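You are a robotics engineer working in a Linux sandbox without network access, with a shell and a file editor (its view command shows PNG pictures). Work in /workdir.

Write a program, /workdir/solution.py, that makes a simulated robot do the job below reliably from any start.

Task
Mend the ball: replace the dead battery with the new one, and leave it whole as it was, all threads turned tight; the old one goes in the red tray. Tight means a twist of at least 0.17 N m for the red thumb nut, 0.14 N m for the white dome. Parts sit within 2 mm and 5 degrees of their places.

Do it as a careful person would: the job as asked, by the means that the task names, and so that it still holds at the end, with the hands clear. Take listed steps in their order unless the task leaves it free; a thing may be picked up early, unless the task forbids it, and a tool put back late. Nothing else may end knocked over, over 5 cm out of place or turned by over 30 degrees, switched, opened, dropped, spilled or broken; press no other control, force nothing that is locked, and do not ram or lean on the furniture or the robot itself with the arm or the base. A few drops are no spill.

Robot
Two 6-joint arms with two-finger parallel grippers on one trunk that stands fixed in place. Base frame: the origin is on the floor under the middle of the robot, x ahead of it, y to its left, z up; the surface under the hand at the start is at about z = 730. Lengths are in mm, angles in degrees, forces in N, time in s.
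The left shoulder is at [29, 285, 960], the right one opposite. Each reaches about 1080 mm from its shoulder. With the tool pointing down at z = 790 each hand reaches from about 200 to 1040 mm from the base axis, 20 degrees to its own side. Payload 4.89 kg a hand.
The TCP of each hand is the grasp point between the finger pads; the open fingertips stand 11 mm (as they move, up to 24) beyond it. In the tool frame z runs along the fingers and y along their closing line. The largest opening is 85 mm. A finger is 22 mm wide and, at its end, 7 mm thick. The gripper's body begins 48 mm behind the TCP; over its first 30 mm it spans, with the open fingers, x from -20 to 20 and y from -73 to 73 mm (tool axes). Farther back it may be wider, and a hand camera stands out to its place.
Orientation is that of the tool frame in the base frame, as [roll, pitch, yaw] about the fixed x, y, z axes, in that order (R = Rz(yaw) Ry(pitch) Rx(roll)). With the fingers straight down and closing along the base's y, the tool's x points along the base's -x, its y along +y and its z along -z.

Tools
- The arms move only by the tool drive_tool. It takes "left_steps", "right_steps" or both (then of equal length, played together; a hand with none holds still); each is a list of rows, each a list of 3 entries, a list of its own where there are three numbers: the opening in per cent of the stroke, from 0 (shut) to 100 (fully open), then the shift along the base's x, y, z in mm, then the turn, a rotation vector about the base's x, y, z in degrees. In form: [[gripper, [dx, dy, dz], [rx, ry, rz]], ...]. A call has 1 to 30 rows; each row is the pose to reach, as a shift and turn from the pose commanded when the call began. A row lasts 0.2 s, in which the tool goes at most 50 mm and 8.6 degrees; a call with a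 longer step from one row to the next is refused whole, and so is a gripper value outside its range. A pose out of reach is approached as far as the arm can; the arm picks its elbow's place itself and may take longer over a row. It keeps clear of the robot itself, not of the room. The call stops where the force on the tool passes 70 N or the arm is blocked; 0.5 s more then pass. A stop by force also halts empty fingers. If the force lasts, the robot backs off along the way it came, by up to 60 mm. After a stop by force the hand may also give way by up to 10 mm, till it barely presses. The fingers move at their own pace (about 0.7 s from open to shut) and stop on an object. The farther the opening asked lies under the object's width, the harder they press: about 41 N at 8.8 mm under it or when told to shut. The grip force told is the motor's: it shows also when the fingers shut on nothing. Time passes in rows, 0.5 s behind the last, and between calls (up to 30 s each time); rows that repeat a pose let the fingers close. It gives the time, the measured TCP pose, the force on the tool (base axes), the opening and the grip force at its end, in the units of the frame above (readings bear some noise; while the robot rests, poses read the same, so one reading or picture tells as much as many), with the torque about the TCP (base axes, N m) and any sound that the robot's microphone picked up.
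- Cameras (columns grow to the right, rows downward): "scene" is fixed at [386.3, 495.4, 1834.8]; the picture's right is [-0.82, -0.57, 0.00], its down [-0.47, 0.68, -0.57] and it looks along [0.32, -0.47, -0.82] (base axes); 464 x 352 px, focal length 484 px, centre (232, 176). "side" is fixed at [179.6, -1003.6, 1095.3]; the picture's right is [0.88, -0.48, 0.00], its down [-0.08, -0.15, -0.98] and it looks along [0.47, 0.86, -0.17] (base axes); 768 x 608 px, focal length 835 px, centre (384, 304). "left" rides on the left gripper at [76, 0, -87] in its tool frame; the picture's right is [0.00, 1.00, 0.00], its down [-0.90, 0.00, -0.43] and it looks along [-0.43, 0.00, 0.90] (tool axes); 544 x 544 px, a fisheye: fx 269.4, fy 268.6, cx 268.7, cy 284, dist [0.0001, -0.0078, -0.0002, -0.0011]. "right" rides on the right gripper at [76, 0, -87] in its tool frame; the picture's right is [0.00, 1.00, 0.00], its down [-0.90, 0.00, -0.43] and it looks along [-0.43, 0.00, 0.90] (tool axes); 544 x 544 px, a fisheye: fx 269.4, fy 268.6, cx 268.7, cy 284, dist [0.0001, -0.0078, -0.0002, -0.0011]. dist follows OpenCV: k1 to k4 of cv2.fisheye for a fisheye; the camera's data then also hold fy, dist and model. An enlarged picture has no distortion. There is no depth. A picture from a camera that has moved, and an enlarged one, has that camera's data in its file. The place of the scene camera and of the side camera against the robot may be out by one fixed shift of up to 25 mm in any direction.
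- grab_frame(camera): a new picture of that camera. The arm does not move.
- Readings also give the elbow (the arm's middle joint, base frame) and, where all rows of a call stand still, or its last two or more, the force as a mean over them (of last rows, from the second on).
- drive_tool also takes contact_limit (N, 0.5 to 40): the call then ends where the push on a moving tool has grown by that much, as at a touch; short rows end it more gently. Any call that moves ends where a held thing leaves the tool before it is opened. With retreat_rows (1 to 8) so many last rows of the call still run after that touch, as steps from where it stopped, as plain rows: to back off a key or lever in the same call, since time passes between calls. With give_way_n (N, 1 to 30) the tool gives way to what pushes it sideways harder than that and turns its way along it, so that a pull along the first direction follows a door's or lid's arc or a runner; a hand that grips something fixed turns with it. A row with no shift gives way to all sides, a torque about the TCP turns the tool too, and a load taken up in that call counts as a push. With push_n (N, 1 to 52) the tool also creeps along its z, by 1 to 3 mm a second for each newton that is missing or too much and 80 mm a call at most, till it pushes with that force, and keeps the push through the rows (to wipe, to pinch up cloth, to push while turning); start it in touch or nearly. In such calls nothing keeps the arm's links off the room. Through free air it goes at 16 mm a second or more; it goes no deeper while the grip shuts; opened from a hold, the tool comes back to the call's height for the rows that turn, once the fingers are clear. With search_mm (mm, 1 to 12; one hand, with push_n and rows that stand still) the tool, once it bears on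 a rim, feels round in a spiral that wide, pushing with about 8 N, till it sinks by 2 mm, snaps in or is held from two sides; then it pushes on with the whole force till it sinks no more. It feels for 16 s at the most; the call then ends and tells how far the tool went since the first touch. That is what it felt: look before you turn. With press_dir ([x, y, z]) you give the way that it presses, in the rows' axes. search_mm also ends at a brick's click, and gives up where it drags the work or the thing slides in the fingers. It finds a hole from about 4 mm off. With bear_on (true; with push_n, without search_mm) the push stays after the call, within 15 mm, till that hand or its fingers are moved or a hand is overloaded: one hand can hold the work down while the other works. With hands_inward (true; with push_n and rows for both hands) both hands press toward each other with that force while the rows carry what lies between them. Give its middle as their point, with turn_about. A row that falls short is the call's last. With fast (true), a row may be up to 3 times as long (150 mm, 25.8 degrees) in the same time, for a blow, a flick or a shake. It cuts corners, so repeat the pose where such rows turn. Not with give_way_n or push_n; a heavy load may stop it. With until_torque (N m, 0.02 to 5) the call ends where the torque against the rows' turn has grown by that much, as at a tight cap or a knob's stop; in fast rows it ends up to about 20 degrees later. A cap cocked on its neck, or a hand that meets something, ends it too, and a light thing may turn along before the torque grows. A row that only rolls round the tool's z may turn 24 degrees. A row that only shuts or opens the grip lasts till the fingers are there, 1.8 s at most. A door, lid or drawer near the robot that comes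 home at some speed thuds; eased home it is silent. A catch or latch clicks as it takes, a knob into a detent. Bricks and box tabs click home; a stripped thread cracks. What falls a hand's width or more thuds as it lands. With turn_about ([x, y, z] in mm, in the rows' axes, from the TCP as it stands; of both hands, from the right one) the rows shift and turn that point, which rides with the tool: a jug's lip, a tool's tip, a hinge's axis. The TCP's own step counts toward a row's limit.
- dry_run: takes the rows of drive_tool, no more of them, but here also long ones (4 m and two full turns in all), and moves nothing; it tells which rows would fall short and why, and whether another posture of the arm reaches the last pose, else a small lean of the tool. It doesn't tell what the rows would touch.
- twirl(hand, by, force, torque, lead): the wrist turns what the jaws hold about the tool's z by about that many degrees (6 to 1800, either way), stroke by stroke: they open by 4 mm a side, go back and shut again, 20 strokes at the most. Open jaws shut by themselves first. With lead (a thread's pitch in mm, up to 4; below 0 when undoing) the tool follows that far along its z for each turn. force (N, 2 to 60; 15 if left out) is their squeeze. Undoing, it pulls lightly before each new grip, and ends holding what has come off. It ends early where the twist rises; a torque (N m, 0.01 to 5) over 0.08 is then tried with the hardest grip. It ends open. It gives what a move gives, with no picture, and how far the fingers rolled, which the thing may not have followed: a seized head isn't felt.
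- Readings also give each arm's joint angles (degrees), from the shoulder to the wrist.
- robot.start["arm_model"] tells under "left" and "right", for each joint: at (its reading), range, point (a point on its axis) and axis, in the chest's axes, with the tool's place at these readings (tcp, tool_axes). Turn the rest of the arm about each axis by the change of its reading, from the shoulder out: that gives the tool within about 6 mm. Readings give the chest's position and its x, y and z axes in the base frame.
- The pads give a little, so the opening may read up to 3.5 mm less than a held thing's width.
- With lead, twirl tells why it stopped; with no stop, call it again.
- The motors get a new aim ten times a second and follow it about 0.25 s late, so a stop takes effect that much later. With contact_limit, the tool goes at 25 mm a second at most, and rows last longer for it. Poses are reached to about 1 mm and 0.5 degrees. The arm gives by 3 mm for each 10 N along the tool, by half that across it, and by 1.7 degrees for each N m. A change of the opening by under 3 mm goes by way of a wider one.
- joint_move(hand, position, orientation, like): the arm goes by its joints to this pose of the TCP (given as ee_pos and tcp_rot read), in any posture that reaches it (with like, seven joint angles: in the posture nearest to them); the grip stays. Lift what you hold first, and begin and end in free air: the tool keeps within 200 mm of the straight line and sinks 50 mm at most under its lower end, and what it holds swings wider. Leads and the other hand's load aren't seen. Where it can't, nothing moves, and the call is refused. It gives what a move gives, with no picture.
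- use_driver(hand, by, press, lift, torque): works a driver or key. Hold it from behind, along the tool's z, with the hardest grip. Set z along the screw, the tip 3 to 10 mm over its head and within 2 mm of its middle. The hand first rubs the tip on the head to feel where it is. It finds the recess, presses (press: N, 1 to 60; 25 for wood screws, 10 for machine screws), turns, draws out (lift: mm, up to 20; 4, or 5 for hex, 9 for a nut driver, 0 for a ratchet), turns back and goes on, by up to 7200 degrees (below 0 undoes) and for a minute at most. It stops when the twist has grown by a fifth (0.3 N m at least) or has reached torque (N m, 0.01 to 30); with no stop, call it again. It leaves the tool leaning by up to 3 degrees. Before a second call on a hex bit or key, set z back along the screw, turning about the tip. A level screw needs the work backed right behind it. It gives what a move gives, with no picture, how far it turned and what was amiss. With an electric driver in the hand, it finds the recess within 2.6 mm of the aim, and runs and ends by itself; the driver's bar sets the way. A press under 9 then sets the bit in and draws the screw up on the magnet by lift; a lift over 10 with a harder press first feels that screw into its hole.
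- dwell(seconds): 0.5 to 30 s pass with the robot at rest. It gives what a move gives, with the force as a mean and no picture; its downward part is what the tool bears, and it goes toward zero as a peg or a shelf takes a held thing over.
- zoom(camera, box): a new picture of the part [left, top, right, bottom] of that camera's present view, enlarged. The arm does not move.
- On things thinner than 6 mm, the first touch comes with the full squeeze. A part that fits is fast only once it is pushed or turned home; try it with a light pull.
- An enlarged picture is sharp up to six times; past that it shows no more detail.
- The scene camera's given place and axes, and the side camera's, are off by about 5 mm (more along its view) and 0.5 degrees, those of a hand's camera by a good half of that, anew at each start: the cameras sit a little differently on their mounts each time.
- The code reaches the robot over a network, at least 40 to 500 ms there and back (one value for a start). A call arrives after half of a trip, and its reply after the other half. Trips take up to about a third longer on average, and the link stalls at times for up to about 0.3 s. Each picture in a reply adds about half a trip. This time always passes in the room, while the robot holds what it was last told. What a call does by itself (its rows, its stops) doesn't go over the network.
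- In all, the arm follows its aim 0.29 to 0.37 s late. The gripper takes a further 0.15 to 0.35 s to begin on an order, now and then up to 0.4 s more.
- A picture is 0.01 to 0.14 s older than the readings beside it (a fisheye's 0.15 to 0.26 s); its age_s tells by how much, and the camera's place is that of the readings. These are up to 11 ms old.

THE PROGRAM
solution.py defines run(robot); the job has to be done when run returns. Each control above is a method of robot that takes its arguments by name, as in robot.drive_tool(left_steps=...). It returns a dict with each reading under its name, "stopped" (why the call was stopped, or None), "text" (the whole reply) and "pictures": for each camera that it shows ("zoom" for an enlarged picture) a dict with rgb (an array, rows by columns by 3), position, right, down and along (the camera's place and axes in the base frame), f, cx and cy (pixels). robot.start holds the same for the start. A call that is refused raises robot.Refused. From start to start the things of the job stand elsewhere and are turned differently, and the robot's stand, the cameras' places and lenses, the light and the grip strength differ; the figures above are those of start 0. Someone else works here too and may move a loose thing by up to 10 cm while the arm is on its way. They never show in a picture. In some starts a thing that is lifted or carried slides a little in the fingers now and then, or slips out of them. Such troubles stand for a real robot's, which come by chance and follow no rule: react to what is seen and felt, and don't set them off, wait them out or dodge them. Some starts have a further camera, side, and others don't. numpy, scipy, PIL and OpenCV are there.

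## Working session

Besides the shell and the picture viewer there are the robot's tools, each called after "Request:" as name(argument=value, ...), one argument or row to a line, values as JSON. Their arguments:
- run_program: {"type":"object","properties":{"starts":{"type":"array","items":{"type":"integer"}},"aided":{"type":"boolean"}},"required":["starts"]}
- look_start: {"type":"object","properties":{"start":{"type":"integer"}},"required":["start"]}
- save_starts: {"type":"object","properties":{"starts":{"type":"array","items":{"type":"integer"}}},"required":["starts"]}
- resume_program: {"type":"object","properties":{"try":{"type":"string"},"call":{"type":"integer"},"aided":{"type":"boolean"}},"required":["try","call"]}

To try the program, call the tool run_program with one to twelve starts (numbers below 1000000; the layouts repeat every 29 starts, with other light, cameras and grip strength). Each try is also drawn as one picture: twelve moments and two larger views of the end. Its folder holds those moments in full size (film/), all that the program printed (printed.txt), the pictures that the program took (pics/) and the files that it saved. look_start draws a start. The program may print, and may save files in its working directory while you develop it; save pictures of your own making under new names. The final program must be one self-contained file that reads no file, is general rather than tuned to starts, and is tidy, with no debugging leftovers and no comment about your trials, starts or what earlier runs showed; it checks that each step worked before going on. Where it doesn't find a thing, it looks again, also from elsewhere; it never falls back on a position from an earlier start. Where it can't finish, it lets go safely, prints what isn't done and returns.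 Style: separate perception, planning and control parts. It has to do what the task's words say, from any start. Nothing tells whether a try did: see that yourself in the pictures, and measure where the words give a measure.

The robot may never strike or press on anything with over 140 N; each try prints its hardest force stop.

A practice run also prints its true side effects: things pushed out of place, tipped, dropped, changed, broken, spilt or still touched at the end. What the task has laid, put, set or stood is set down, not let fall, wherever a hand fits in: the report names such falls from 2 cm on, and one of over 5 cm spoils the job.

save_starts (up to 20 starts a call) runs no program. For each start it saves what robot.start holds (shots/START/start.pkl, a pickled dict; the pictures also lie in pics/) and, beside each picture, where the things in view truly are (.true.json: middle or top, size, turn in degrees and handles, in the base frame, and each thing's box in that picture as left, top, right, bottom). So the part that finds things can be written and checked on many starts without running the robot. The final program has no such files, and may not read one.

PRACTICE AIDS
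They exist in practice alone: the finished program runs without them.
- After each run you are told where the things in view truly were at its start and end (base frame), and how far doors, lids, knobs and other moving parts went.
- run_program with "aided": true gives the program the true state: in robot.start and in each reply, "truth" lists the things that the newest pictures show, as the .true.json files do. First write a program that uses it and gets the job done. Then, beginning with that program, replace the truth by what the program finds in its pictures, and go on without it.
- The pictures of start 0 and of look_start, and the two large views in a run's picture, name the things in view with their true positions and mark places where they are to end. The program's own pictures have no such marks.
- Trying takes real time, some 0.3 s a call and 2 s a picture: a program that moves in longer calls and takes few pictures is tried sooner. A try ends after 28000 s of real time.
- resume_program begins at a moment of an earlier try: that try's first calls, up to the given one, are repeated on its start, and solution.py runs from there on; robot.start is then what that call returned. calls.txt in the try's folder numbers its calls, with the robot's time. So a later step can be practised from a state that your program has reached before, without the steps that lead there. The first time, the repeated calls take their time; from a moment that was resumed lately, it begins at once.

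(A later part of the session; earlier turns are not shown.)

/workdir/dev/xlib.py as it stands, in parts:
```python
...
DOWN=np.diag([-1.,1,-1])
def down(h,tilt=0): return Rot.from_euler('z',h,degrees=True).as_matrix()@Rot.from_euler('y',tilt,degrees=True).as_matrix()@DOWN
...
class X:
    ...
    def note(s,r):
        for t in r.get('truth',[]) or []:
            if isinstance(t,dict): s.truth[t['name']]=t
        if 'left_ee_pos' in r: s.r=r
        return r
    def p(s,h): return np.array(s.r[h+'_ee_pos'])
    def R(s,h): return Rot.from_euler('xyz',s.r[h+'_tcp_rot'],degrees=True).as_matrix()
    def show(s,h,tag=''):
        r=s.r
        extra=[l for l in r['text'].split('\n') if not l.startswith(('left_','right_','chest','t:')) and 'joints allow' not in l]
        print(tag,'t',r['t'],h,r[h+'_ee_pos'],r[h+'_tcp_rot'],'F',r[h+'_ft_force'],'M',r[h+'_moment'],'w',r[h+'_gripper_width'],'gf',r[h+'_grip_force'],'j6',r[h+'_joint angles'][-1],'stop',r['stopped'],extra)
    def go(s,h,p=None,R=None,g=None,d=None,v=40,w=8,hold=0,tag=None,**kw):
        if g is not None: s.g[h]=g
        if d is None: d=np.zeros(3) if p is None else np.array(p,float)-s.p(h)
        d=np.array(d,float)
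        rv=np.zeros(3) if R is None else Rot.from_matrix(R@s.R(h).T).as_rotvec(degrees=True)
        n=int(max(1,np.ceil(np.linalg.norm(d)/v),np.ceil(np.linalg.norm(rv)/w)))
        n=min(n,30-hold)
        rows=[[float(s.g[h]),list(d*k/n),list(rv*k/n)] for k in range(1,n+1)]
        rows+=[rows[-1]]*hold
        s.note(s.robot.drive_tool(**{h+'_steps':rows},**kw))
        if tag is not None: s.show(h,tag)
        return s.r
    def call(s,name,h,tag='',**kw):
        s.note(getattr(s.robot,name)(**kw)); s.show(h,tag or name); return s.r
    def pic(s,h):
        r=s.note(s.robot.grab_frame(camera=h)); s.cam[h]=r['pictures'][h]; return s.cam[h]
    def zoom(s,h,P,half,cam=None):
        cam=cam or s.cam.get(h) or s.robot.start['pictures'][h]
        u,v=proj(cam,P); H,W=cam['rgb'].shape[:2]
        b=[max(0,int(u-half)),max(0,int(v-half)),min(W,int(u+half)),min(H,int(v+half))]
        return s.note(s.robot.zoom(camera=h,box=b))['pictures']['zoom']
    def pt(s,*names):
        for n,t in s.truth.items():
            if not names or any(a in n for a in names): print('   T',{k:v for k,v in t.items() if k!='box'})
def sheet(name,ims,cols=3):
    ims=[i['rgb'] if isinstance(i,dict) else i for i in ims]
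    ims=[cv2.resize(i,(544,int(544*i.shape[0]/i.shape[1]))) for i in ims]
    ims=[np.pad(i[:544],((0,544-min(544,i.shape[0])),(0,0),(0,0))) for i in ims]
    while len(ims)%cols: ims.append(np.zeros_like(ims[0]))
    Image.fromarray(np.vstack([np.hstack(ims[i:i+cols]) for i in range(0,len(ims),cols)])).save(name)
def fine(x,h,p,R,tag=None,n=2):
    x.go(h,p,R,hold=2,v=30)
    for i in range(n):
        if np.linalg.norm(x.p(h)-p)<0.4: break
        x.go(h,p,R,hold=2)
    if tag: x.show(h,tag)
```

View /workdir/runs/008_start0/s.png

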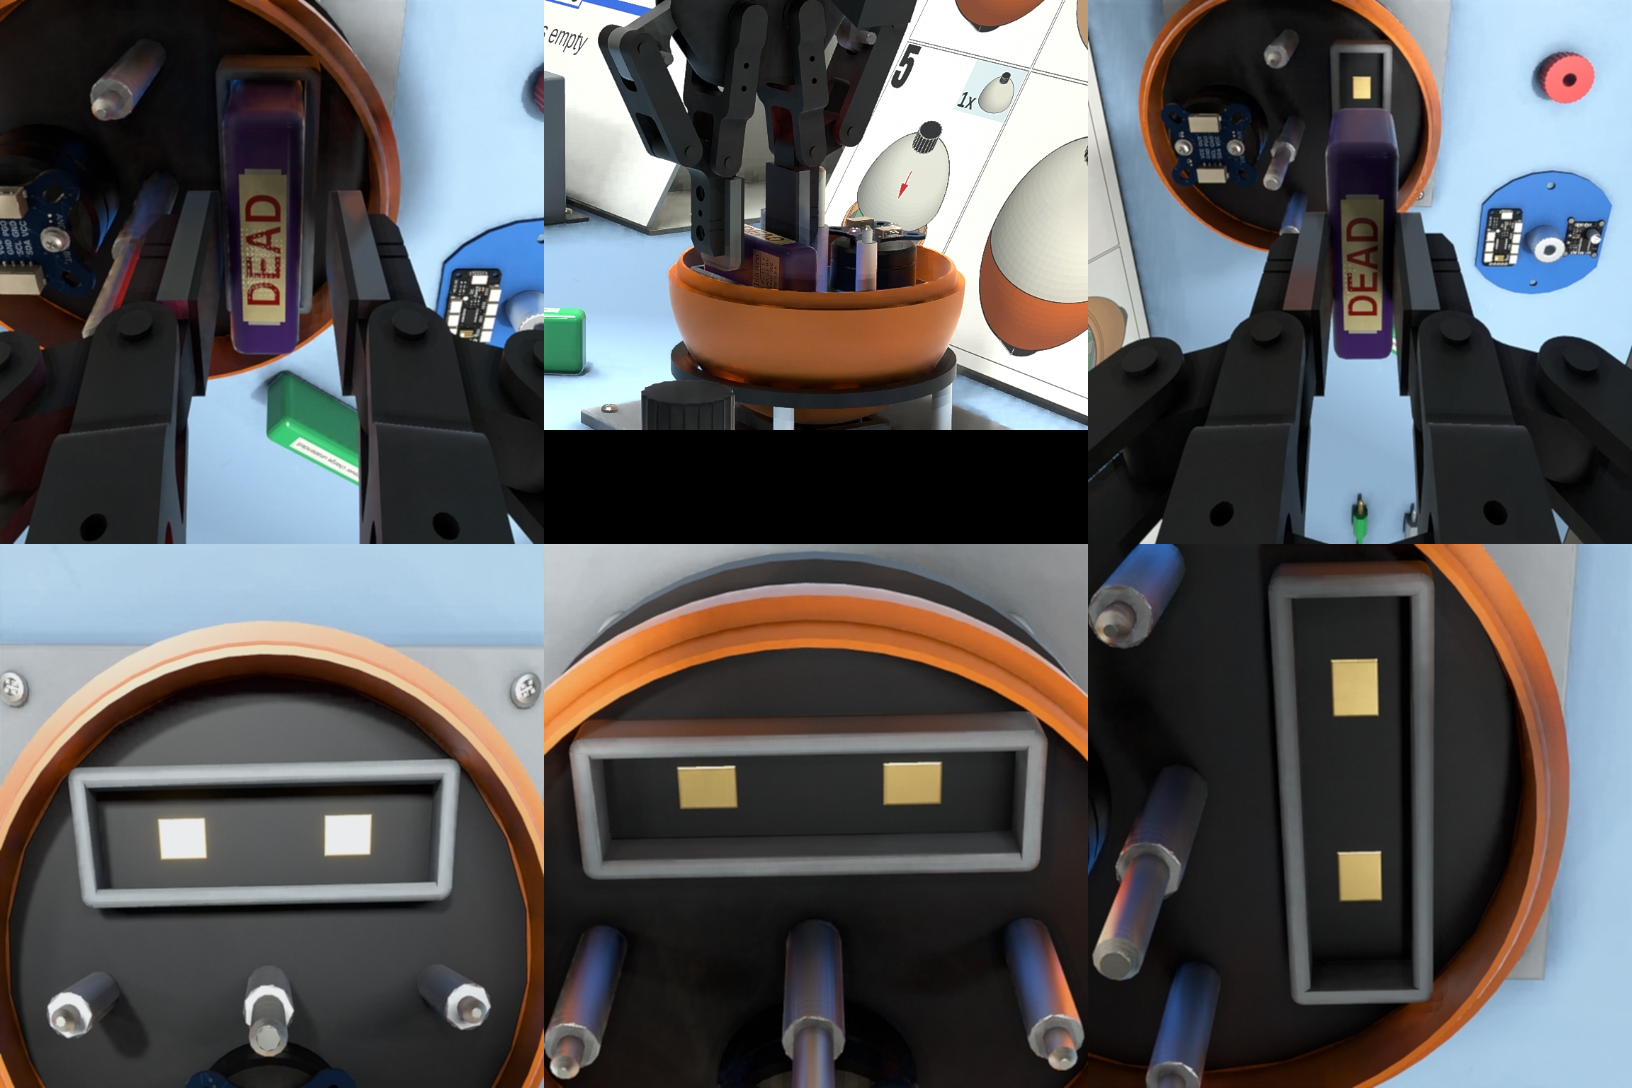

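```bash
cd /workdir/dev; cat > e5.py <<'E'
def run(robot):
    x=X(robot); h='right'; B=np.array([821,-10.3,0.]); C=np.array([793,-10.7,0.]); N=np.array([765,148,0.])
    x.go(h,[620,-300,1000],down(0))
    h='left'; x.g[h]=45
    # tool x = -(cos hd, sin hd)
    fine(x,h,N+[0,0,850],down(-37),'above')
    x.pic(h); ims=[x.zoom(h,N+[0,0,745],60)]
    fine(x,h,N+[0,0,771.5],down(-37),'at')
    x.go(h,g=0,hold=1,tag='grip')
    x.go(h,d=[0,0,130],v=15,hold=1,tag='lift')
    x.pic(h); x.pt('new');ims+=[x.zoom(h,N+[0,0,875],120)]
    fine(x,h,C+[0,0,900],down(91.5),'above')
    fine(x,h,C+[0,0,850],down(91.5),'above')
    x.pic(h); x.pt('new');ims+=[x.zoom(h,C+[0,0,820],120)]
    x.go(h,d=[0,0,-22],v=1,contact_limit=5,tag='down')
    x.pic(h); x.pt('new')
    x.go(h,g=29,hold=1)
    x.go(h,d=[0,0,70],v=10,hold=2)
    x.pic(h); x.pt('new');ims+=[x.zoom(h,C+[0,0,810],80)]
    x.go(h,[620,300,1000],down(0))
    h='right'; D=np.array([682,81,0.]); x.g[h]=40
    x.go(h,D+[0,0,920],down(2),hold=1)
    fine(x,h,D+[0,0,759],down(2),'hub')
    x.go(h,g=0,hold=1,tag='grip')
    x.go(h,d=[0,0,140],v=15,hold=1,tag='lift')
    fine(x,h,B+[0,0,900],down(1.5),'above')
    fine(x,h,B+[0,0,877],down(1.5),'above')
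    x.pic(h); x.pt('deck');ims+=[x.zoom(h,B+[0,0,850],120)]
    x.go(h,d=[0,0,-32],v=1.5,contact_limit=5,tag='down')
    x.pic(h); x.pt('deck');ims+=[x.zoom(h,B+[0,0,825],120)]
    x.go(h,g=40,hold=1)
    x.go(h,d=[0,0,60],v=10,hold=2)
    U=np.array([690,-19,0.]); x.g[h]=45
    x.go(h,U+[0,0,900],down(0),hold=1)
    fine(x,h,U+[0,0,756.5],down(0),'nut')
    x.go(h,g=0,hold=1,tag='grip')
    x.go(h,d=[0,0,140],v=15,hold=1,tag='lift')
    fine(x,h,B+[0,0,900],down(0),'above')
    fine(x,h,B+[0,0,876],down(0),'above')
    x.go(h,d=[0,0,-12],v=0.6,contact_limit=4,tag='down')
    x.pic(h); x.pt('nut')
    for i in range(4):
        r=x.call('twirl',h,hand=h,by=1080,force=20,lead=1.0,torque=0.25)
        x.pic(h); x.pt('nut',"'ball robot'",'deck')
        if r['stopped']: break
    sheet('s.png',ims)
E
cat xlib.py e5.py > ../solution.py
```

```text
(no output)
```

Request:
resume_program(
  try="008_start0",
  call=109,
  aided=true,
)

```text
start 0: the program ran to its end; ended at 598 s after 61 calls; force stops 0; side effects: none; picture: runs/009_start0/film.png
truly, at the start (base frame, mm): new battery middle [765.0, 148.0, 744.0], turned 143.0 degrees; white dome middle [821.0, -10.0, 836.0], turned -90.0 degrees; ball scrap top [821.0, -190.0, 734.0], turned -90.0 degrees; blue blade fuse middle [610.0, -418.0, 749.0], turned 0.0 degrees; grey terminal plug middle [662.0, -418.0, 748.0], turned -90.0 degrees; plug-in relay middle [718.0, -418.0, 752.0], turned 0.0 degrees; round buzzer middle [664.0, -472.0, 749.0], turned -90.0 degrees; green terminal plug middle [608.0, -472.0, 748.0], turned -90.0 degrees; kitting plate middle [691.0, -445.0, 738.0], turned -90.0 degrees; red blade fuse middle [718.0, -472.0, 749.0], turned 0.0 degrees; radio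 controller middle [773.0, -445.0, 747.0], turned -90.0 degrees; red tray middle [821.0, -190.0, 744.0], turned -90.0 degrees; ball robot middle [821.0, -10.0, 790.0], turned -90.0 degrees; blue plug middle [651.0, 369.0, 736.0], turned 90.0 degrees; yellow plug middle [696.0, 359.0, 736.0], turned 90.0 degrees
truly, at the end (base frame, mm): new battery middle [793.0, -11.0, 805.0], turned -89.0 degrees; electronics deck middle [821.0, -10.0, 834.0], turned -95.0 degrees; red thumb nut middle [821.0, -10.0, 848.0], turned 124.0 degrees; white dome middle [681.0, -150.0, 767.0], turned -88.0 degrees; dead battery middle [821.0, -189.0, 748.0], turned -90.0 degrees; ball scrap top [821.0, -190.0, 734.0], turned -90.0 degrees; ball robot middle [821.0, -10.0, 790.0], turned -89.0 degrees; ball robot leaflet middle [1026.0, -14.0, 863.0], turned -91.0 degrees; red tray middle [821.0, -190.0, 744.0], turned -90.0 degrees; blue plug middle [651.0, 369.0, 736.0], turned 90.0 degrees; yellow plug middle [696.0, 359.0, 736.0], turned 90.0 degrees; grey plug middle [741.0, 374.0, 736.0], turned -90.0 degrees; green plug middle [786.0, 363.0, 736.0], turned 90.0 degrees; plug-in relay middle [718.0, -418.0, 752.0], turned 0.0 degrees
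t 537.9 right [820.1, -11.0, 855.1] [179.9, 0.4, -178.6] F [-0.5, 0.3, 0.7] M [-0.04, -0.02, 0.02] w 17.9 gf 40.7 j6 17.9 stop stopped in row 19 (right hand): the force on the tool changed by as much as was asked; the commanded pose now lies on the row's line, as far along as the tool got ["stopped in row 19 (right hand): the force on the tool changed by as much as was asked; the commanded pose now lies on the row's line, as far along as the tool got"]
   T {'name': 'electronics deck', 'centre': [821.0, -11.0, 835.0], 'size': [87.0, 76.0, 16.0], 'yaw': -94.0, 'tilt': 0, 'foot_top_z': [826.0, 843.0]}
nut t 551.3 right [690.1, -19.7, 757.9] [-179.9, -0.1, -179.9] F [-0.4, -0.5, -0.4] M [-0.02, 0.03, 0.01] w 38.9 gf 0.0 j6 22.0 stop None []
grip t 553.3 right [690.1, -19.7, 757.8] [-179.9, -0.1, -179.9] F [-0.6, 0.1, 0.7] M [0.01, 0.0, 0.02] w 25.3 gf 40.7 j6 22.0 stop None []
lift t 556.6 right [688.9, -17.8, 897.5] [-179.9, -0.1, -179.9] F [-0.3, 0.3, 0.1] M [0.01, -0.03, -0.03] w 25.3 gf 40.8 j6 22.1 stop None []
above t 562.3 right [821.8, -10.2, 899.3] [-179.9, -0.3, 179.6] F [0.5, -0.3, 0.5] M [0.01, -0.01, 0.01] w 25.3 gf 40.9 j6 19.8 stop None []
above t 567.2 right [820.5, -10.3, 876.2] [-179.9, -0.3, -179.9] F [-0.1, 0.4, 0.1] M [0.0, -0.03, 0.0] w 24.9 gf 40.6 j6 19.3 stop None []
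down t 571.0 right [820.3, -11.7, 871.4] [-179.9, -0.3, -179.9] F [0.1, -0.2, 1.3] M [0.0, 0.02, 0.0] w 24.9 gf 41.3 j6 19.2 stop stopped in row 15 (right hand): the force on the tool changed by as much as was asked; the commanded pose now lies on the row's line, as far along as the tool got ["stopped in row 15 (right hand): the force on the tool changed by as much as was asked; the commanded pose now lies on the row's line, as far along as the tool got"]
   T {'name': 'red thumb nut', 'centre': [820.0, -12.0, 850.0], 'size': [25.0, 24.0, 12.0], 'yaw': -88.0, 'tilt': 2, 'foot_top_z': [843.0, 856.0]}
twirl t 597.2 right [821.2, -11.9, 871.7] [180.0, -0.3, -166.5] F [0.3, -1.1, 0.1] M [0.0, 0.03, -0.02] w 38.2 gf 0.0 j6 5.8 stop the twist at the wrist rose to the torque asked for ['fingers rolled: 158.0', 'strokes: 4', 'stopped: the twist at the wrist rose to the torque asked for']
   T {'name': 'electronics deck', 'centre': [821.0, -10.0, 834.0], 'size': [87.0, 76.0, 16.0], 'yaw': -95.0, 'tilt': 0, 'foot_top_z': [826.0, 843.0]}
   T {'name': 'red thumb nut', 'centre': [821.0, -10.0, 848.0], 'size': [25.0, 24.0, 12.0], 'yaw': 124.0, 'tilt': 0, 'foot_top_z': [842.0, 854.0]}
```

```bash
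cd /workdir; head -20 runs/009_start0/printed.txt | cut -c1-190; tail -61 runs/009_start0/calls.txt | cut -d' ' -f1,2,4 | sed 's/drive_tool/d/' | tr '\n' ';'
```

```text
above t 467.5 left [766.0, 147.5, 850.0] [-179.6, -0.1, 142.8] F [0.1, -0.3, -0.3] M [-0.02, -0.01, -0.01] w 38.0 gf 0.1 j6 -26.4 stop None []
at t 470.8 left [765.1, 147.8, 771.6] [179.9, 0.1, 142.8] F [-0.3, -0.2, -0.8] M [0.0, 0.02, 0.0] w 38.0 gf 0.1 j6 -26.3 stop None []
grip t 472.8 left [765.0, 147.8, 771.7] [179.9, 0.1, 143.3] F [0.1, 0.7, 0.6] M [-0.01, 0.02, -0.01] w 16.1 gf 41.3 j6 -25.8 stop None []
lift t 475.8 left [764.5, 146.5, 901.4] [179.9, 0.1, 143.3] F [-0.1, 0.5, -0.4] M [0.01, -0.03, 0.03] w 16.1 gf 41.3 j6 -25.7 stop None []
   T {'name': 'new battery', 'centre': [764.0, 147.0, 874.0], 'size': [63.0, 16.0, 28.0], 'yaw': 143.0, 'tilt': 0, 'foot_top_z': [860.0, 888.0]}
above t 485.2 left [792.9, -11.3, 900.1] [-179.8, 0.3, -88.3] F [0.0, 0.2, -0.3] M [0.01, 0.04, 0.02] w 16.1 gf 40.7 j6 113.2 stop None []
above t 490.3 left [792.7, -11.2, 850.0] [-179.7, -0.1, -88.2] F [-0.1, 0.0, -0.9] M [0.02, 0.02, -0.02] w 16.1 gf 41.2 j6 113.3 stop None []
   T {'name': 'new battery', 'centre': [793.0, -11.0, 823.0], 'size': [63.0, 16.0, 28.0], 'yaw': -88.0, 'tilt': 0, 'foot_top_z': [808.0, 837.0]}
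down t 496.7 left [792.7, -11.0, 832.8] [-179.7, 0.0, -88.2] F [0.7, -0.5, 1.2] M [0.05, -0.03, 0.02] w 16.1 gf 41.0 j6 113.3 stop stopped in row 21 (left hand): the force on the tool change
   T {'name': 'new battery', 'centre': [793.0, -11.0, 805.0], 'size': [63.0, 16.0, 28.0], 'yaw': -88.0, 'tilt': 0, 'foot_top_z': [791.0, 819.0]}
   T {'name': 'new battery', 'centre': [793.0, -11.0, 805.0], 'size': [63.0, 16.0, 28.0], 'yaw': -89.0, 'tilt': 0, 'foot_top_z': [791.0, 819.0]}
hub t 516.0 right [681.3, 81.6, 758.9] [180.0, 0.0, -177.6] F [0.0, 0.6, 0.1] M [-0.01, 0.02, 0.01] w 34.5 gf 0.0 j6 26.9 stop None []
grip t 518.0 right [681.3, 81.6, 758.9] [-179.9, 0.1, -177.6] F [0.5, 0.0, 0.0] M [-0.01, 0.0, 0.0] w 17.9 gf 41.0 j6 26.9 stop None []
lift t 521.5 right [681.9, 81.4, 897.3] [180.0, 0.0, -177.6] F [-0.2, -0.2, -0.8] M [0.0, 0.01, -0.01] w 17.9 gf 40.7 j6 26.9 stop None []
above t 527.3 right [820.7, -10.0, 899.9] [-179.9, 0.0, -178.6] F [0.2, -1.1, 0.1] M [0.0, -0.01, 0.0] w 17.9 gf 41.2 j6 18.0 stop None []
above t 532.1 right [820.3, -11.4, 876.9] [179.8, 0.4, -178.6] F [-0.4, -0.7, -0.3] M [-0.03, 0.02, 0.01] w 17.9 gf 40.3 j6 17.9 stop None []
   T {'name': 'electronics deck', 'centre': [821.0, -11.0, 856.0], 'size': [87.0, 76.0, 16.0], 'yaw': -94.0, 'tilt': 0, 'foot_top_z': [848.0, 865.0]}
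down t 537.9 right [820.1, -11.0, 855.1] [179.9, 0.4, -178.6] F [-0.5, 0.3, 0.7] M [-0.04, -0.02, 0.02] w 17.9 gf 40.7 j6 17.9 stop stopped in row 19 (right hand): the force on the tool chan
   T {'name': 'electronics deck', 'centre': [821.0, -11.0, 835.0], 'size': [87.0, 76.0, 16.0], 'yaw': -94.0, 'tilt': 0, 'foot_top_z': [826.0, 843.0]}
nut t 551.3 right [690.1, -19.7, 757.9] [-179.9, -0.1, -179.9] F [-0.4, -0.5, -0.4] M [-0.02, 0.03, 0.01] w 38.9 gf 0.0 j6 22.0 stop None []
110 460.4 d;111 464.3 d;112 465.9 d;113 467.5 d;114 467.9 grab_frame;115 468.6 zoom;116 470.8 d;117 472.8 d;118 475.8 d;119 476.2 grab_frame;120 476.8 zoom;121 481.8 d;122 483.5 d;123 485.2 d;124 487.0 d;125 488.7 d;126 490.3 d;127 490.7 grab_frame;128 491.3 zoom;129 496.7 d;130 497.1 grab_frame;131 499.2 d;132 502.0 d;133 502.4 grab_frame;134 503.1 zoom;135 506.7 d;136 510.1 d;137 512.8 d;138 514.4 d;139 516.0 d;140 518.0 d;141 521.5 d;142 524.1 d;143 525.7 d;144 527.3 d;145 528.9 d;146 530.5 d;147 532.1 d;148 532.5 grab_frame;149 533.1 zoom;150 537.9 d;151 538.3 grab_frame;152 538.9 zoom;153 540.9 d;154 543.5 d;155 545.6 d;156 548.0 d;157 549.6 d;158 551.3 d;159 553.3 d;160 556.6 d;161 559.1 d;162 560.7 d;163 562.3 d;164 563.9 d;165 565.6 d;166 567.2 d;167 571.0 d;168 571.5 grab_frame;169 597.2 twirl;170 597.7 grab_frame;
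```

View /workdir/runs/009_start0/s.png

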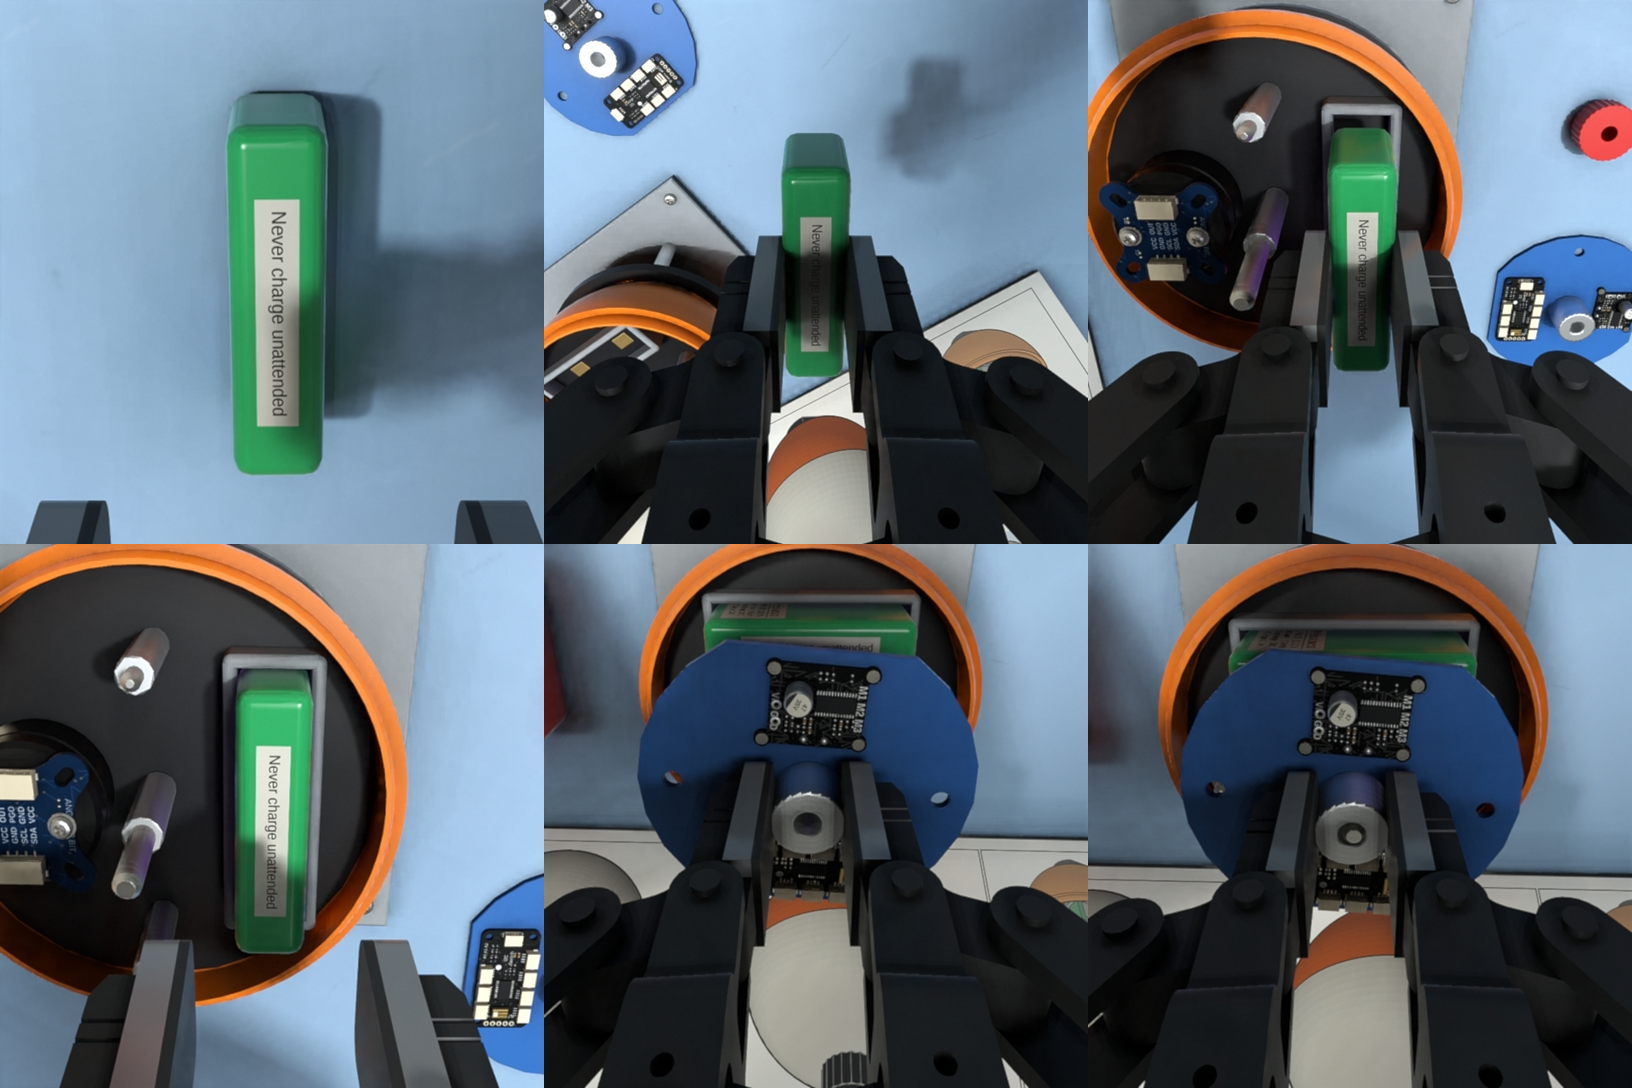

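```bash
cd /workdir/dev; sed -i "s/if not l.startswith(('left_','right_','chest','t:'))/if not l.startswith(('left_','right_','chest','t:','stopped'))/; s/'stop',r\['stopped'\],extra/'stop',(r['stopped'] or '')[:70],extra/" xlib.py; cat > e6.py <<'E'
def run(robot):
    x=X(robot); h='right'; B=np.array([821,-10.3,0.])
    fine(x,h,B+[0,0,877],down(6.8),'above')
    x.pic(h); x.pt('deck');ims=[x.zoom(h,B+[0,0,850],120)]
    x.go(h,d=[0,0,-32],v=1.5,contact_limit=5,tag='down')
    x.pic(h); x.pt('deck');ims+=[x.zoom(h,B+[0,0,825],120)]
    x.go(h,g=40,hold=1)
    x.go(h,d=[0,0,60],v=10,hold=2)
    U=np.array([690,-19,0.]); x.g[h]=45
    x.go(h,U+[0,0,900],down(0),hold=1)
    fine(x,h,U+[0,0,756.5],down(0),'nut')
    x.go(h,g=0,hold=1,tag='grip')
    x.go(h,d=[0,0,140],v=15,hold=1,tag='lift')
    fine(x,h,B+[0,0,900],down(0),'above')
    fine(x,h,B+[0,0,876],down(0),'above')
    x.go(h,d=[0,0,-12],v=0.6,contact_limit=4,tag='down')
    x.pic(h); x.pt('nut')
    for i in range(4):
        r=x.call('twirl',h,hand=h,by=1080,force=20,lead=1.0,torque=0.25)
        x.pic(h); x.pt('nut','deck')
        if r['stopped']: break
    ims+=[x.zoom(h,B+[0,0,835],100)]
    x.go(h,d=[0,0,40],v=10,hold=1)
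    D=np.array([681,-150,0.]); x.g[h]=60
    x.go(h,D+[0,0,900],down(0),hold=1)
    fine(x,h,D+[0,0,814],down(0),'knob')
    x.go(h,g=0,hold=1,tag='grip')
    x.go(h,d=[0,0,140],v=15,hold=1,tag='lift')
    fine(x,h,B+[0,0,954],down(0),'above')
    fine(x,h,B+[0,0,900],down(0),'above')
    ims+=[x.pic(h)]; x.pt('dome')
    x.go(h,d=[0,0,-18],v=0.8,contact_limit=4,tag='down')
    x.pic(h); x.pt('dome')
    for i in range(4):
        r=x.call('twirl',h,hand=h,by=720,force=20,lead=3.0,torque=0.22)
        x.pic(h); x.pt('dome')
        if r['stopped']: break
    x.go(h,d=[0,0,40],v=10,hold=1)
    ims+=[x.zoom('side',B+[0,0,810],60,cam=x.pic('side'))]
    sheet('s.png',ims)
E
cat xlib.py e6.py > ../solution.py
```

```text
(no output)
```

Request:
resume_program(
  try="009_start0",
  call=147,
  aided=true,
)

```text
start 0: the program ran to its end; ended at 666 s after 47 calls; force stops 0; side effects: none; picture: runs/010_start0/film.png
truly, at the start (base frame, mm): new battery middle [765.0, 148.0, 744.0], turned 143.0 degrees; white dome middle [821.0, -10.0, 836.0], turned -90.0 degrees; ball scrap top [821.0, -190.0, 734.0], turned -90.0 degrees; blue blade fuse middle [610.0, -418.0, 749.0], turned 0.0 degrees; grey terminal plug middle [662.0, -418.0, 748.0], turned -90.0 degrees; plug-in relay middle [718.0, -418.0, 752.0], turned 0.0 degrees; round buzzer middle [664.0, -472.0, 749.0], turned -90.0 degrees; green terminal plug middle [608.0, -472.0, 748.0], turned -90.0 degrees; kitting plate middle [691.0, -445.0, 738.0], turned -90.0 degrees; red blade fuse middle [718.0, -472.0, 749.0], turned 0.0 degrees; radio controller middle [773.0, -445.0, 747.0], turned -90.0 degrees; red tray middle [821.0, -190.0, 744.0], turned -90.0 degrees; ball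 robot middle [821.0, -10.0, 790.0], turned -90.0 degrees; blue plug middle [651.0, 369.0, 736.0], turned 90.0 degrees; yellow plug middle [696.0, 359.0, 736.0], turned 90.0 degrees
truly, at the end (base frame, mm): new battery middle [793.0, -11.0, 805.0], turned -88.0 degrees; electronics deck middle [821.0, -10.0, 834.0], turned -84.0 degrees; red thumb nut middle [821.0, -10.0, 848.0], turned -101.0 degrees; white dome middle [821.0, -10.0, 836.0], turned -88.0 degrees; dead battery middle [821.0, -189.0, 748.0], turned -90.0 degrees; ball scrap top [821.0, -190.0, 734.0], turned -90.0 degrees; ball robot middle [821.0, -10.0, 790.0], turned -89.0 degrees; ball robot leaflet middle [1026.0, -14.0, 863.0], turned -91.0 degrees; red tray middle [821.0, -190.0, 744.0], turned -90.0 degrees; blue plug middle [651.0, 369.0, 736.0], turned 90.0 degrees; yellow plug middle [696.0, 359.0, 736.0], turned 90.0 degrees; grey plug middle [741.0, 374.0, 736.0], turned -90.0 degrees; green plug middle [786.0, 363.0, 736.0], turned 90.0 degrees
 -179.7] F [0.0, 0.3, -0.1] M [0.01, -0.01, -0.04] w 24.8 gf 41.1 j6 19.1 stop  []
down t 577.1 right [821.2, -10.0, 869.2] [179.8, 0.3, -179.7] F [0.8, -0.5, 0.1] M [-0.03, 0.01, 0.0] w 24.8 gf 40.8 j6 19.1 stop stopped in row 18 (right hand): the force on the tool changed by as mu []
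   T {'name': 'red thumb nut', 'centre': [820.0, -10.0, 849.0], 'size': [25.0, 24.0, 12.0], 'yaw': -87.0, 'tilt': 1, 'foot_top_z': [843.0, 855.0]}
twirl t 591.0 right [821.4, -10.0, 868.8] [179.8, 0.3, 150.3] F [-0.1, 0.1, -0.2] M [0.0, -0.01, 0.0] w 38.0 gf 0.1 j6 49.1 stop the twist at the wrist rose to the torque asked for ['fingers rolled: 19.0', 'strokes: 2']
   T {'name': 'electronics deck', 'centre': [822.0, -10.0, 834.0], 'size': [87.0, 76.0, 16.0], 'yaw': -84.0, 'tilt': 0, 'foot_top_z': [826.0, 843.0]}
   T {'name': 'red thumb nut', 'centre': [821.0, -10.0, 848.0], 'size': [25.0, 24.0, 12.0], 'yaw': -101.0, 'tilt': 0, 'foot_top_z': [842.0, 854.0]}
knob t 601.7 right [680.6, -150.3, 814.6] [-179.5, 0.1, 180.0] F [-0.1, -0.5, -0.8] M [0.0, 0.01, 0.03] w 50.8 gf 0.1 j6 12.3 stop  []
grip t 603.9 right [680.6, -150.4, 814.7] [-179.6, 0.1, 180.0] F [0.1, -1.3, -0.2] M [0.0, -0.06, 0.02] w 31.9 gf 40.8 j6 12.2 stop  []
lift t 607.1 right [681.3, -150.9, 953.4] [-179.5, 0.1, 180.0] F [0.0, -0.1, -1.0] M [0.03, 0.0, 0.01] w 31.9 gf 40.8 j6 12.2 stop  []
above t 611.6 right [820.7, -10.2, 953.9] [179.9, 0.0, 179.9] F [0.2, -0.1, -0.4] M [0.03, -0.03, -0.02] w 31.9 gf 40.7 j6 19.4 stop  []
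above t 616.6 right [821.3, -10.2, 900.5] [180.0, -0.2, 179.9] F [-0.5, 1.5, -0.8] M [-0.01, -0.01, 0.01] w 31.9 gf 41.0 j6 19.4 stop  []
   T {'name': 'white dome', 'centre': [821.0, -10.0, 853.0], 'size': [121.0, 121.0, 74.0], 'yaw': -88.0, 'tilt': 1, 'foot_top_z': [815.0, 891.0]}
down t 622.4 right [819.6, -10.5, 886.9] [180.0, 0.1, 179.9] F [0.1, -0.3, 0.1] M [-0.07, 0.09, 0.03] w 31.9 gf 41.0 j6 19.5 stop stopped in row 21 (right hand): the force on the tool changed by as mu []
   T {'name': 'white dome', 'centre': [820.0, -10.0, 839.0], 'size': [121.0, 121.0, 74.0], 'yaw': -88.0, 'tilt': 1, 'foot_top_z': [801.0, 877.0]}
twirl t 661.9 right [820.7, -9.7, 884.0] [179.7, -0.2, -132.3] F [0.0, 0.2, 0.1] M [-0.01, -0.01, -0.01] w 47.7 gf 0.0 j6 -28.4 stop the twist at the wrist rose to the torque asked for ['fingers rolled: 363.0', 'strokes: 5']
   T {'name': 'white dome', 'centre': [821.0, -10.0, 836.0], 'size': [121.0, 121.0, 74.0], 'yaw': -88.0, 'tilt': 0, 'foot_top_z': [799.0, 873.0]}
```

```bash
cd /workdir; head -5 runs/010_start0/printed.txt | cut -c1-190; tail -47 runs/010_start0/calls.txt | cut -d' ' -f1,2,4 | sed 's/drive_tool/d/' | tr '\n' ';'; python3 -c "
from PIL import Image
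i=Image.open('runs/010_start0/s.png'); i.crop((0,0,1632,544)).save('/tmp/v/a.png')"
```

```text
above t 537.1 right [821.5, -10.4, 876.1] [-179.9, 0.0, -173.3] F [0.1, -0.1, -0.6] M [-0.02, 0.0, 0.02] w 18.0 gf 40.7 j6 12.7 stop  []
   T {'name': 'electronics deck', 'centre': [822.0, -10.0, 855.0], 'size': [87.0, 76.0, 16.0], 'yaw': -84.0, 'tilt': 0, 'foot_top_z': [847.0, 864.0]}
down t 542.9 right [820.5, -10.4, 855.2] [180.0, 0.0, -172.8] F [-0.5, 0.1, 1.1] M [0.02, 0.03, -0.01] w 18.0 gf 40.6 j6 12.2 stop stopped in row 19 (right hand): the force on the tool chang
   T {'name': 'electronics deck', 'centre': [821.0, -10.0, 835.0], 'size': [87.0, 76.0, 16.0], 'yaw': -84.0, 'tilt': 0, 'foot_top_z': [826.0, 843.0]}
nut t 556.6 right [690.3, -19.3, 756.5] [-180.0, 0.0, 179.8] F [0.5, -0.6, 0.4] M [-0.01, 0.01, -0.01] w 38.7 gf 0.0 j6 22.3 stop  []
148 533.7 d;149 535.4 d;150 537.1 d;151 537.5 grab_frame;152 538.0 zoom;153 542.9 d;154 543.5 grab_frame;155 544.1 zoom;156 546.1 d;157 548.7 d;158 550.7 d;159 553.2 d;160 554.9 d;161 556.6 d;162 558.6 d;163 561.9 d;164 564.4 d;165 566.0 d;166 567.7 d;167 569.4 d;168 571.0 d;169 572.6 d;170 577.1 d;171 577.5 grab_frame;172 591.0 twirl;173 591.4 grab_frame;174 592.0 zoom;175 594.2 d;176 596.3 d;177 598.5 d;178 600.1 d;179 601.7 d;180 603.9 d;181 607.1 d;182 609.9 d;183 611.6 d;184 613.4 d;185 615.0 d;186 616.6 d;187 617.1 grab_frame;188 622.4 d;189 622.9 grab_frame;190 661.9 twirl;191 662.3 grab_frame;192 664.5 d;193 664.9 grab_frame;194 665.6 zoom;
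```

View /tmp/v/a.png

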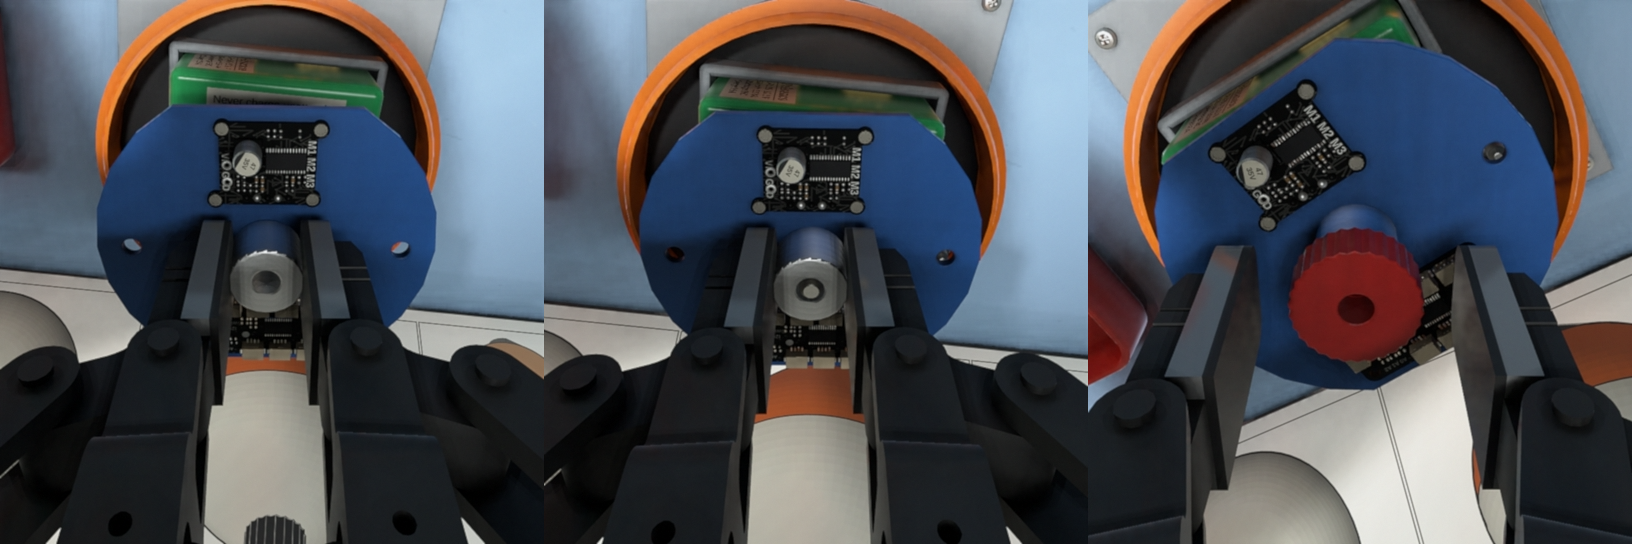

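```bash
cd /workdir/dev; cat > e7.py <<'E'
def run(robot):
    x=X(robot); h='right'
    cmd=x.p(h).copy()
    def step(d,n=1,hold=2,tag=''):
        nonlocal cmd
        d=np.array(d,float)
        rows=[[100,list(d*k/n),[0,0,0]] for k in range(1,n+1)]; rows+=[rows[-1]]*hold
        x.note(robot.drive_tool(right_steps=rows)); cmd=cmd+d
        print(tag,d,'err',x.p(h)-cmd,Rot.from_matrix(x.R(h)@DOWN.T).as_rotvec(degrees=True))
    step([100,150,-150],6,0); step([0,0,0]); step([0,0,0])
    for d in ([.3,0,0],[.3,0,0],[.3,0,0],[-.3,0,0],[-1,0,0],[0,.5,0],[0,.5,0],[0,-.5,0],[0,0,.5],[0,0,-.5],[0,0,-.5],[0,0,0]): step(d)
    for i in range(3):
        step([0,0,-20],10); step([0,0,20],10)
    for i in range(5): step([0,0,-3],3)
    for i in range(2):
        step([40,0,0],2); step([-40,0,0],2)
    for tgt in ([871,-60,935],[871,-60,965],[871,-10,900],[949,210,800]):
        r=robot.dry_run(right_steps=[[100,list(np.array(tgt)-x.p(h)),[0,0,0]]])
        print(tgt,{k:v for k,v in r.items() if k not in('truth','pictures')})
E
cat xlib.py e7.py > ../solution.py
```

```text
(no output)
```

Request:
run_program(
  starts=[0],
  aided=true,
)

```text
start 0: the program ran to its end; ended at 65 s after 34 calls; force stops 0; side effects: none; picture: runs/011_start0/film.png
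truly, at the start (base frame, mm): new battery middle [765.0, 148.0, 744.0], turned 143.0 degrees; white dome middle [821.0, -10.0, 836.0], turned -90.0 degrees; ball scrap top [821.0, -190.0, 734.0], turned -90.0 degrees; blue blade fuse middle [610.0, -418.0, 749.0], turned 0.0 degrees; grey terminal plug middle [662.0, -418.0, 748.0], turned -90.0 degrees; plug-in relay middle [718.0, -418.0, 752.0], turned 0.0 degrees; round buzzer middle [664.0, -472.0, 749.0], turned -90.0 degrees; green terminal plug middle [608.0, -472.0, 748.0], turned -90.0 degrees; kitting plate middle [691.0, -445.0, 738.0], turned -90.0 degrees; red blade fuse middle [718.0, -472.0, 749.0], turned 0.0 degrees; radio controller middle [773.0, -445.0, 747.0], turned -90.0 degrees; red tray middle [821.0, -190.0, 744.0], turned -90.0 degrees; ball robot middle [821.0, -10.0, 790.0], turned -90.0 degrees; blue plug middle [651.0, 369.0, 736.0], turned 90.0 degrees; yellow plug middle [696.0, 359.0, 736.0], turned 90.0 degrees
truly, at the end (base frame, mm): new battery middle [765.0, 148.0, 744.0], turned 143.0 degrees; white dome middle [821.0, -10.0, 836.0], turned -90.0 degrees; ball scrap top [821.0, -190.0, 734.0], turned -90.0 degrees; red tray middle [821.0, -190.0, 744.0], turned -90.0 degrees; ball robot middle [821.0, -10.0, 790.0], turned -90.0 degrees; ball robot leaflet middle [1026.0, -14.0, 863.0], turned -91.0 degrees; plug-in relay middle [718.0, -418.0, 752.0], turned 0.0 degrees; grey terminal plug middle [662.0, -418.0, 748.0], turned -90.0 degrees; blue blade fuse middle [610.0, -418.0, 749.0], turned 0.0 degrees; radio controller middle [773.0, -445.0, 747.0], turned -90.0 degrees; kitting plate middle [691.0, -445.0, 738.0], turned -90.0 degrees; red blade fuse middle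 [718.0, -472.0, 749.0], turned 0.0 degrees; round buzzer middle [664.0, -472.0, 749.0], turned -90.0 degrees; green terminal plug middle [608.0, -472.0, 748.0], turned -90.0 degrees; blue plug middle [651.0, 369.0, 736.0], turned 90.0 degrees; yellow plug middle [696.0, 359.0, 736.0], turned 90.0 degrees
 [ 100.  150. -150.] err [-0.3 -0.1 -1.6] [-0.1  0.1  0. ]
 [0. 0. 0.] err [-0.2 -0.6 -1.4] [-0.  0. -0.]
 [0. 0. 0.] err [-0.2 -0.6 -1.5] [-0.  0. -0.]
 [0.3 0.  0. ] err [-0.5 -0.7 -0.4] [-0.  0. -0.]
 [0.3 0.  0. ] err [-0.8 -0.7 -0.5] [-0.  0. -0.]
 [0.3 0.  0. ] err [-1.1 -0.7 -0.5] [-0.  0. -0.]
 [-0.3  0.   0. ] err [ 0.1 -0.2 -0.5] [-0.  0. -0.]
 [-1.  0.  0.] err [-0.2  0.2 -0.5] [-0.  0. -0.]
 [0.  0.5 0. ] err [-0.2 -0.4 -0.6] [-0.  0. -0.]
 [0.  0.5 0. ] err [-0.2 -0.9 -0.6] [-0.  0. -0.]
 [ 0.  -0.5  0. ] err [-0.2 -0.4 -0.5] [-0.  0. -0.]
 [0.  0.  0.5] err [-0.1 -0.2  0.1] [-0.  0. -0.]
 [ 0.   0.  -0.5] err [-0.1 -0.2  0.6] [-0.  0. -0.]
 [ 0.   0.  -0.5] err [-0.3 -0.2 -0.1] [-0.  0. -0.]
 [0. 0. 0.] err [-0.3 -0.2 -0.1] [-0.  0. -0.]
 [  0.   0. -20.] err [-0.2  0.2 -0.2] [-0.  0. -0.]
 [ 0.  0. 20.] err [-0.3  0.3 -0.5] [-0.  0. -0.]
 [  0.   0. -20.] err [ 0.2 -0.2  0.2] [-0.  0. -0.]
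 [ 0.  0. 20.] err [ 0.2  0.2 -0.3] [-0.  0. -0.]
 [  0.   0. -20.] err [ 0.3  0.3 -0.4] [-0.  0. -0.]
 [ 0.  0. 20.] err [-0.5 -0.3  0.4] [-0.  0. -0.]
 [ 0.  0. -3.] err [0.4 0.5 0. ] [-0.  0. -0.]
 [ 0.  0. -3.] err [ 0.2  0.4 -0.3] [-0.  0. -0.]
 [ 0.  0. -3.] err [-0.6 -0.1 -0.3] [-0.  0. -0.]
 [ 0.  0. -3.] err [-0.6  0.2 -0.6] [-0.  0. -0.]
 [ 0.  0. -3.] err [-0.6  0.  -0.7] [-0.  0. -0.]
 [40.  0.  0.] err [ 0.   0.4 -1.4] [-0.  0. -0.]
 [-40.   0.   0.] err [ 0.6 -0.5 -0.2] [-0.  0. -0.]
 [40.  0.  0.] err [ 0.6 -0.5  0.1] [-0.  0. -0.]
 [-40.   0.   0.] err [0.7 0.5 1.1] [-0.  0. -0.]
[871, -60, 935] {'stopped': None, 'text': 'every row is in reach', 'every row is in reach': ''}
[871, -60, 965] {'stopped': None, 'text': 'every row is in reach', 'every row is in reach': ''}
[871, -10, 900] {'stopped': None, 'text': 'every row is in reach', 'every row is in reach': ''}
[949, 210, 800] {'stopped': None, 'text': 'right hand would fall short: row 1 (row 1: joint 3 at its end (1 is at the shoulder); short by 186.0 mm and 0.0 degrees; no clear posture reaches the last pose from here)', 'right hand would fall short': 'row 1 (row 1: joint 3 at its end (1 is at the shoulder); short by 186.0 mm and 0.0 degrees; no clear posture reaches the last pose from here)'}
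```

```bash
cd /workdir; cat runs/011_start0/printed.txt | head -31
```

```text
 [ 100.  150. -150.] err [-0.3 -0.1 -1.6] [-0.1  0.1  0. ]
 [0. 0. 0.] err [-0.2 -0.6 -1.4] [-0.  0. -0.]
 [0. 0. 0.] err [-0.2 -0.6 -1.5] [-0.  0. -0.]
 [0.3 0.  0. ] err [-0.5 -0.7 -0.4] [-0.  0. -0.]
 [0.3 0.  0. ] err [-0.8 -0.7 -0.5] [-0.  0. -0.]
 [0.3 0.  0. ] err [-1.1 -0.7 -0.5] [-0.  0. -0.]
 [-0.3  0.   0. ] err [ 0.1 -0.2 -0.5] [-0.  0. -0.]
 [-1.  0.  0.] err [-0.2  0.2 -0.5] [-0.  0. -0.]
 [0.  0.5 0. ] err [-0.2 -0.4 -0.6] [-0.  0. -0.]
 [0.  0.5 0. ] err [-0.2 -0.9 -0.6] [-0.  0. -0.]
 [ 0.  -0.5  0. ] err [-0.2 -0.4 -0.5] [-0.  0. -0.]
 [0.  0.  0.5] err [-0.1 -0.2  0.1] [-0.  0. -0.]
 [ 0.   0.  -0.5] err [-0.1 -0.2  0.6] [-0.  0. -0.]
 [ 0.   0.  -0.5] err [-0.3 -0.2 -0.1] [-0.  0. -0.]
 [0. 0. 0.] err [-0.3 -0.2 -0.1] [-0.  0. -0.]
 [  0.   0. -20.] err [-0.2  0.2 -0.2] [-0.  0. -0.]
 [ 0.  0. 20.] err [-0.3  0.3 -0.5] [-0.  0. -0.]
 [  0.   0. -20.] err [ 0.2 -0.2  0.2] [-0.  0. -0.]
 [ 0.  0. 20.] err [ 0.2  0.2 -0.3] [-0.  0. -0.]
 [  0.   0. -20.] err [ 0.3  0.3 -0.4] [-0.  0. -0.]
 [ 0.  0. 20.] err [-0.5 -0.3  0.4] [-0.  0. -0.]
 [ 0.  0. -3.] err [0.4 0.5 0. ] [-0.  0. -0.]
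 [ 0.  0. -3.] err [ 0.2  0.4 -0.3] [-0.  0. -0.]
 [ 0.  0. -3.] err [-0.6 -0.1 -0.3] [-0.  0. -0.]
 [ 0.  0. -3.] err [-0.6  0.2 -0.6] [-0.  0. -0.]
 [ 0.  0. -3.] err [-0.6  0.  -0.7] [-0.  0. -0.]
 [40.  0.  0.] err [ 0.   0.4 -1.4] [-0.  0. -0.]
 [-40.   0.   0.] err [ 0.6 -0.5 -0.2] [-0.  0. -0.]
 [40.  0.  0.] err [ 0.6 -0.5  0.1] [-0.  0. -0.]
 [-40.   0.   0.] err [0.7 0.5 1.1] [-0.  0. -0.]
[871, -60, 935] {'stopped': None, 'text': 'every row is in reach', 'every row is in reach': ''}
```

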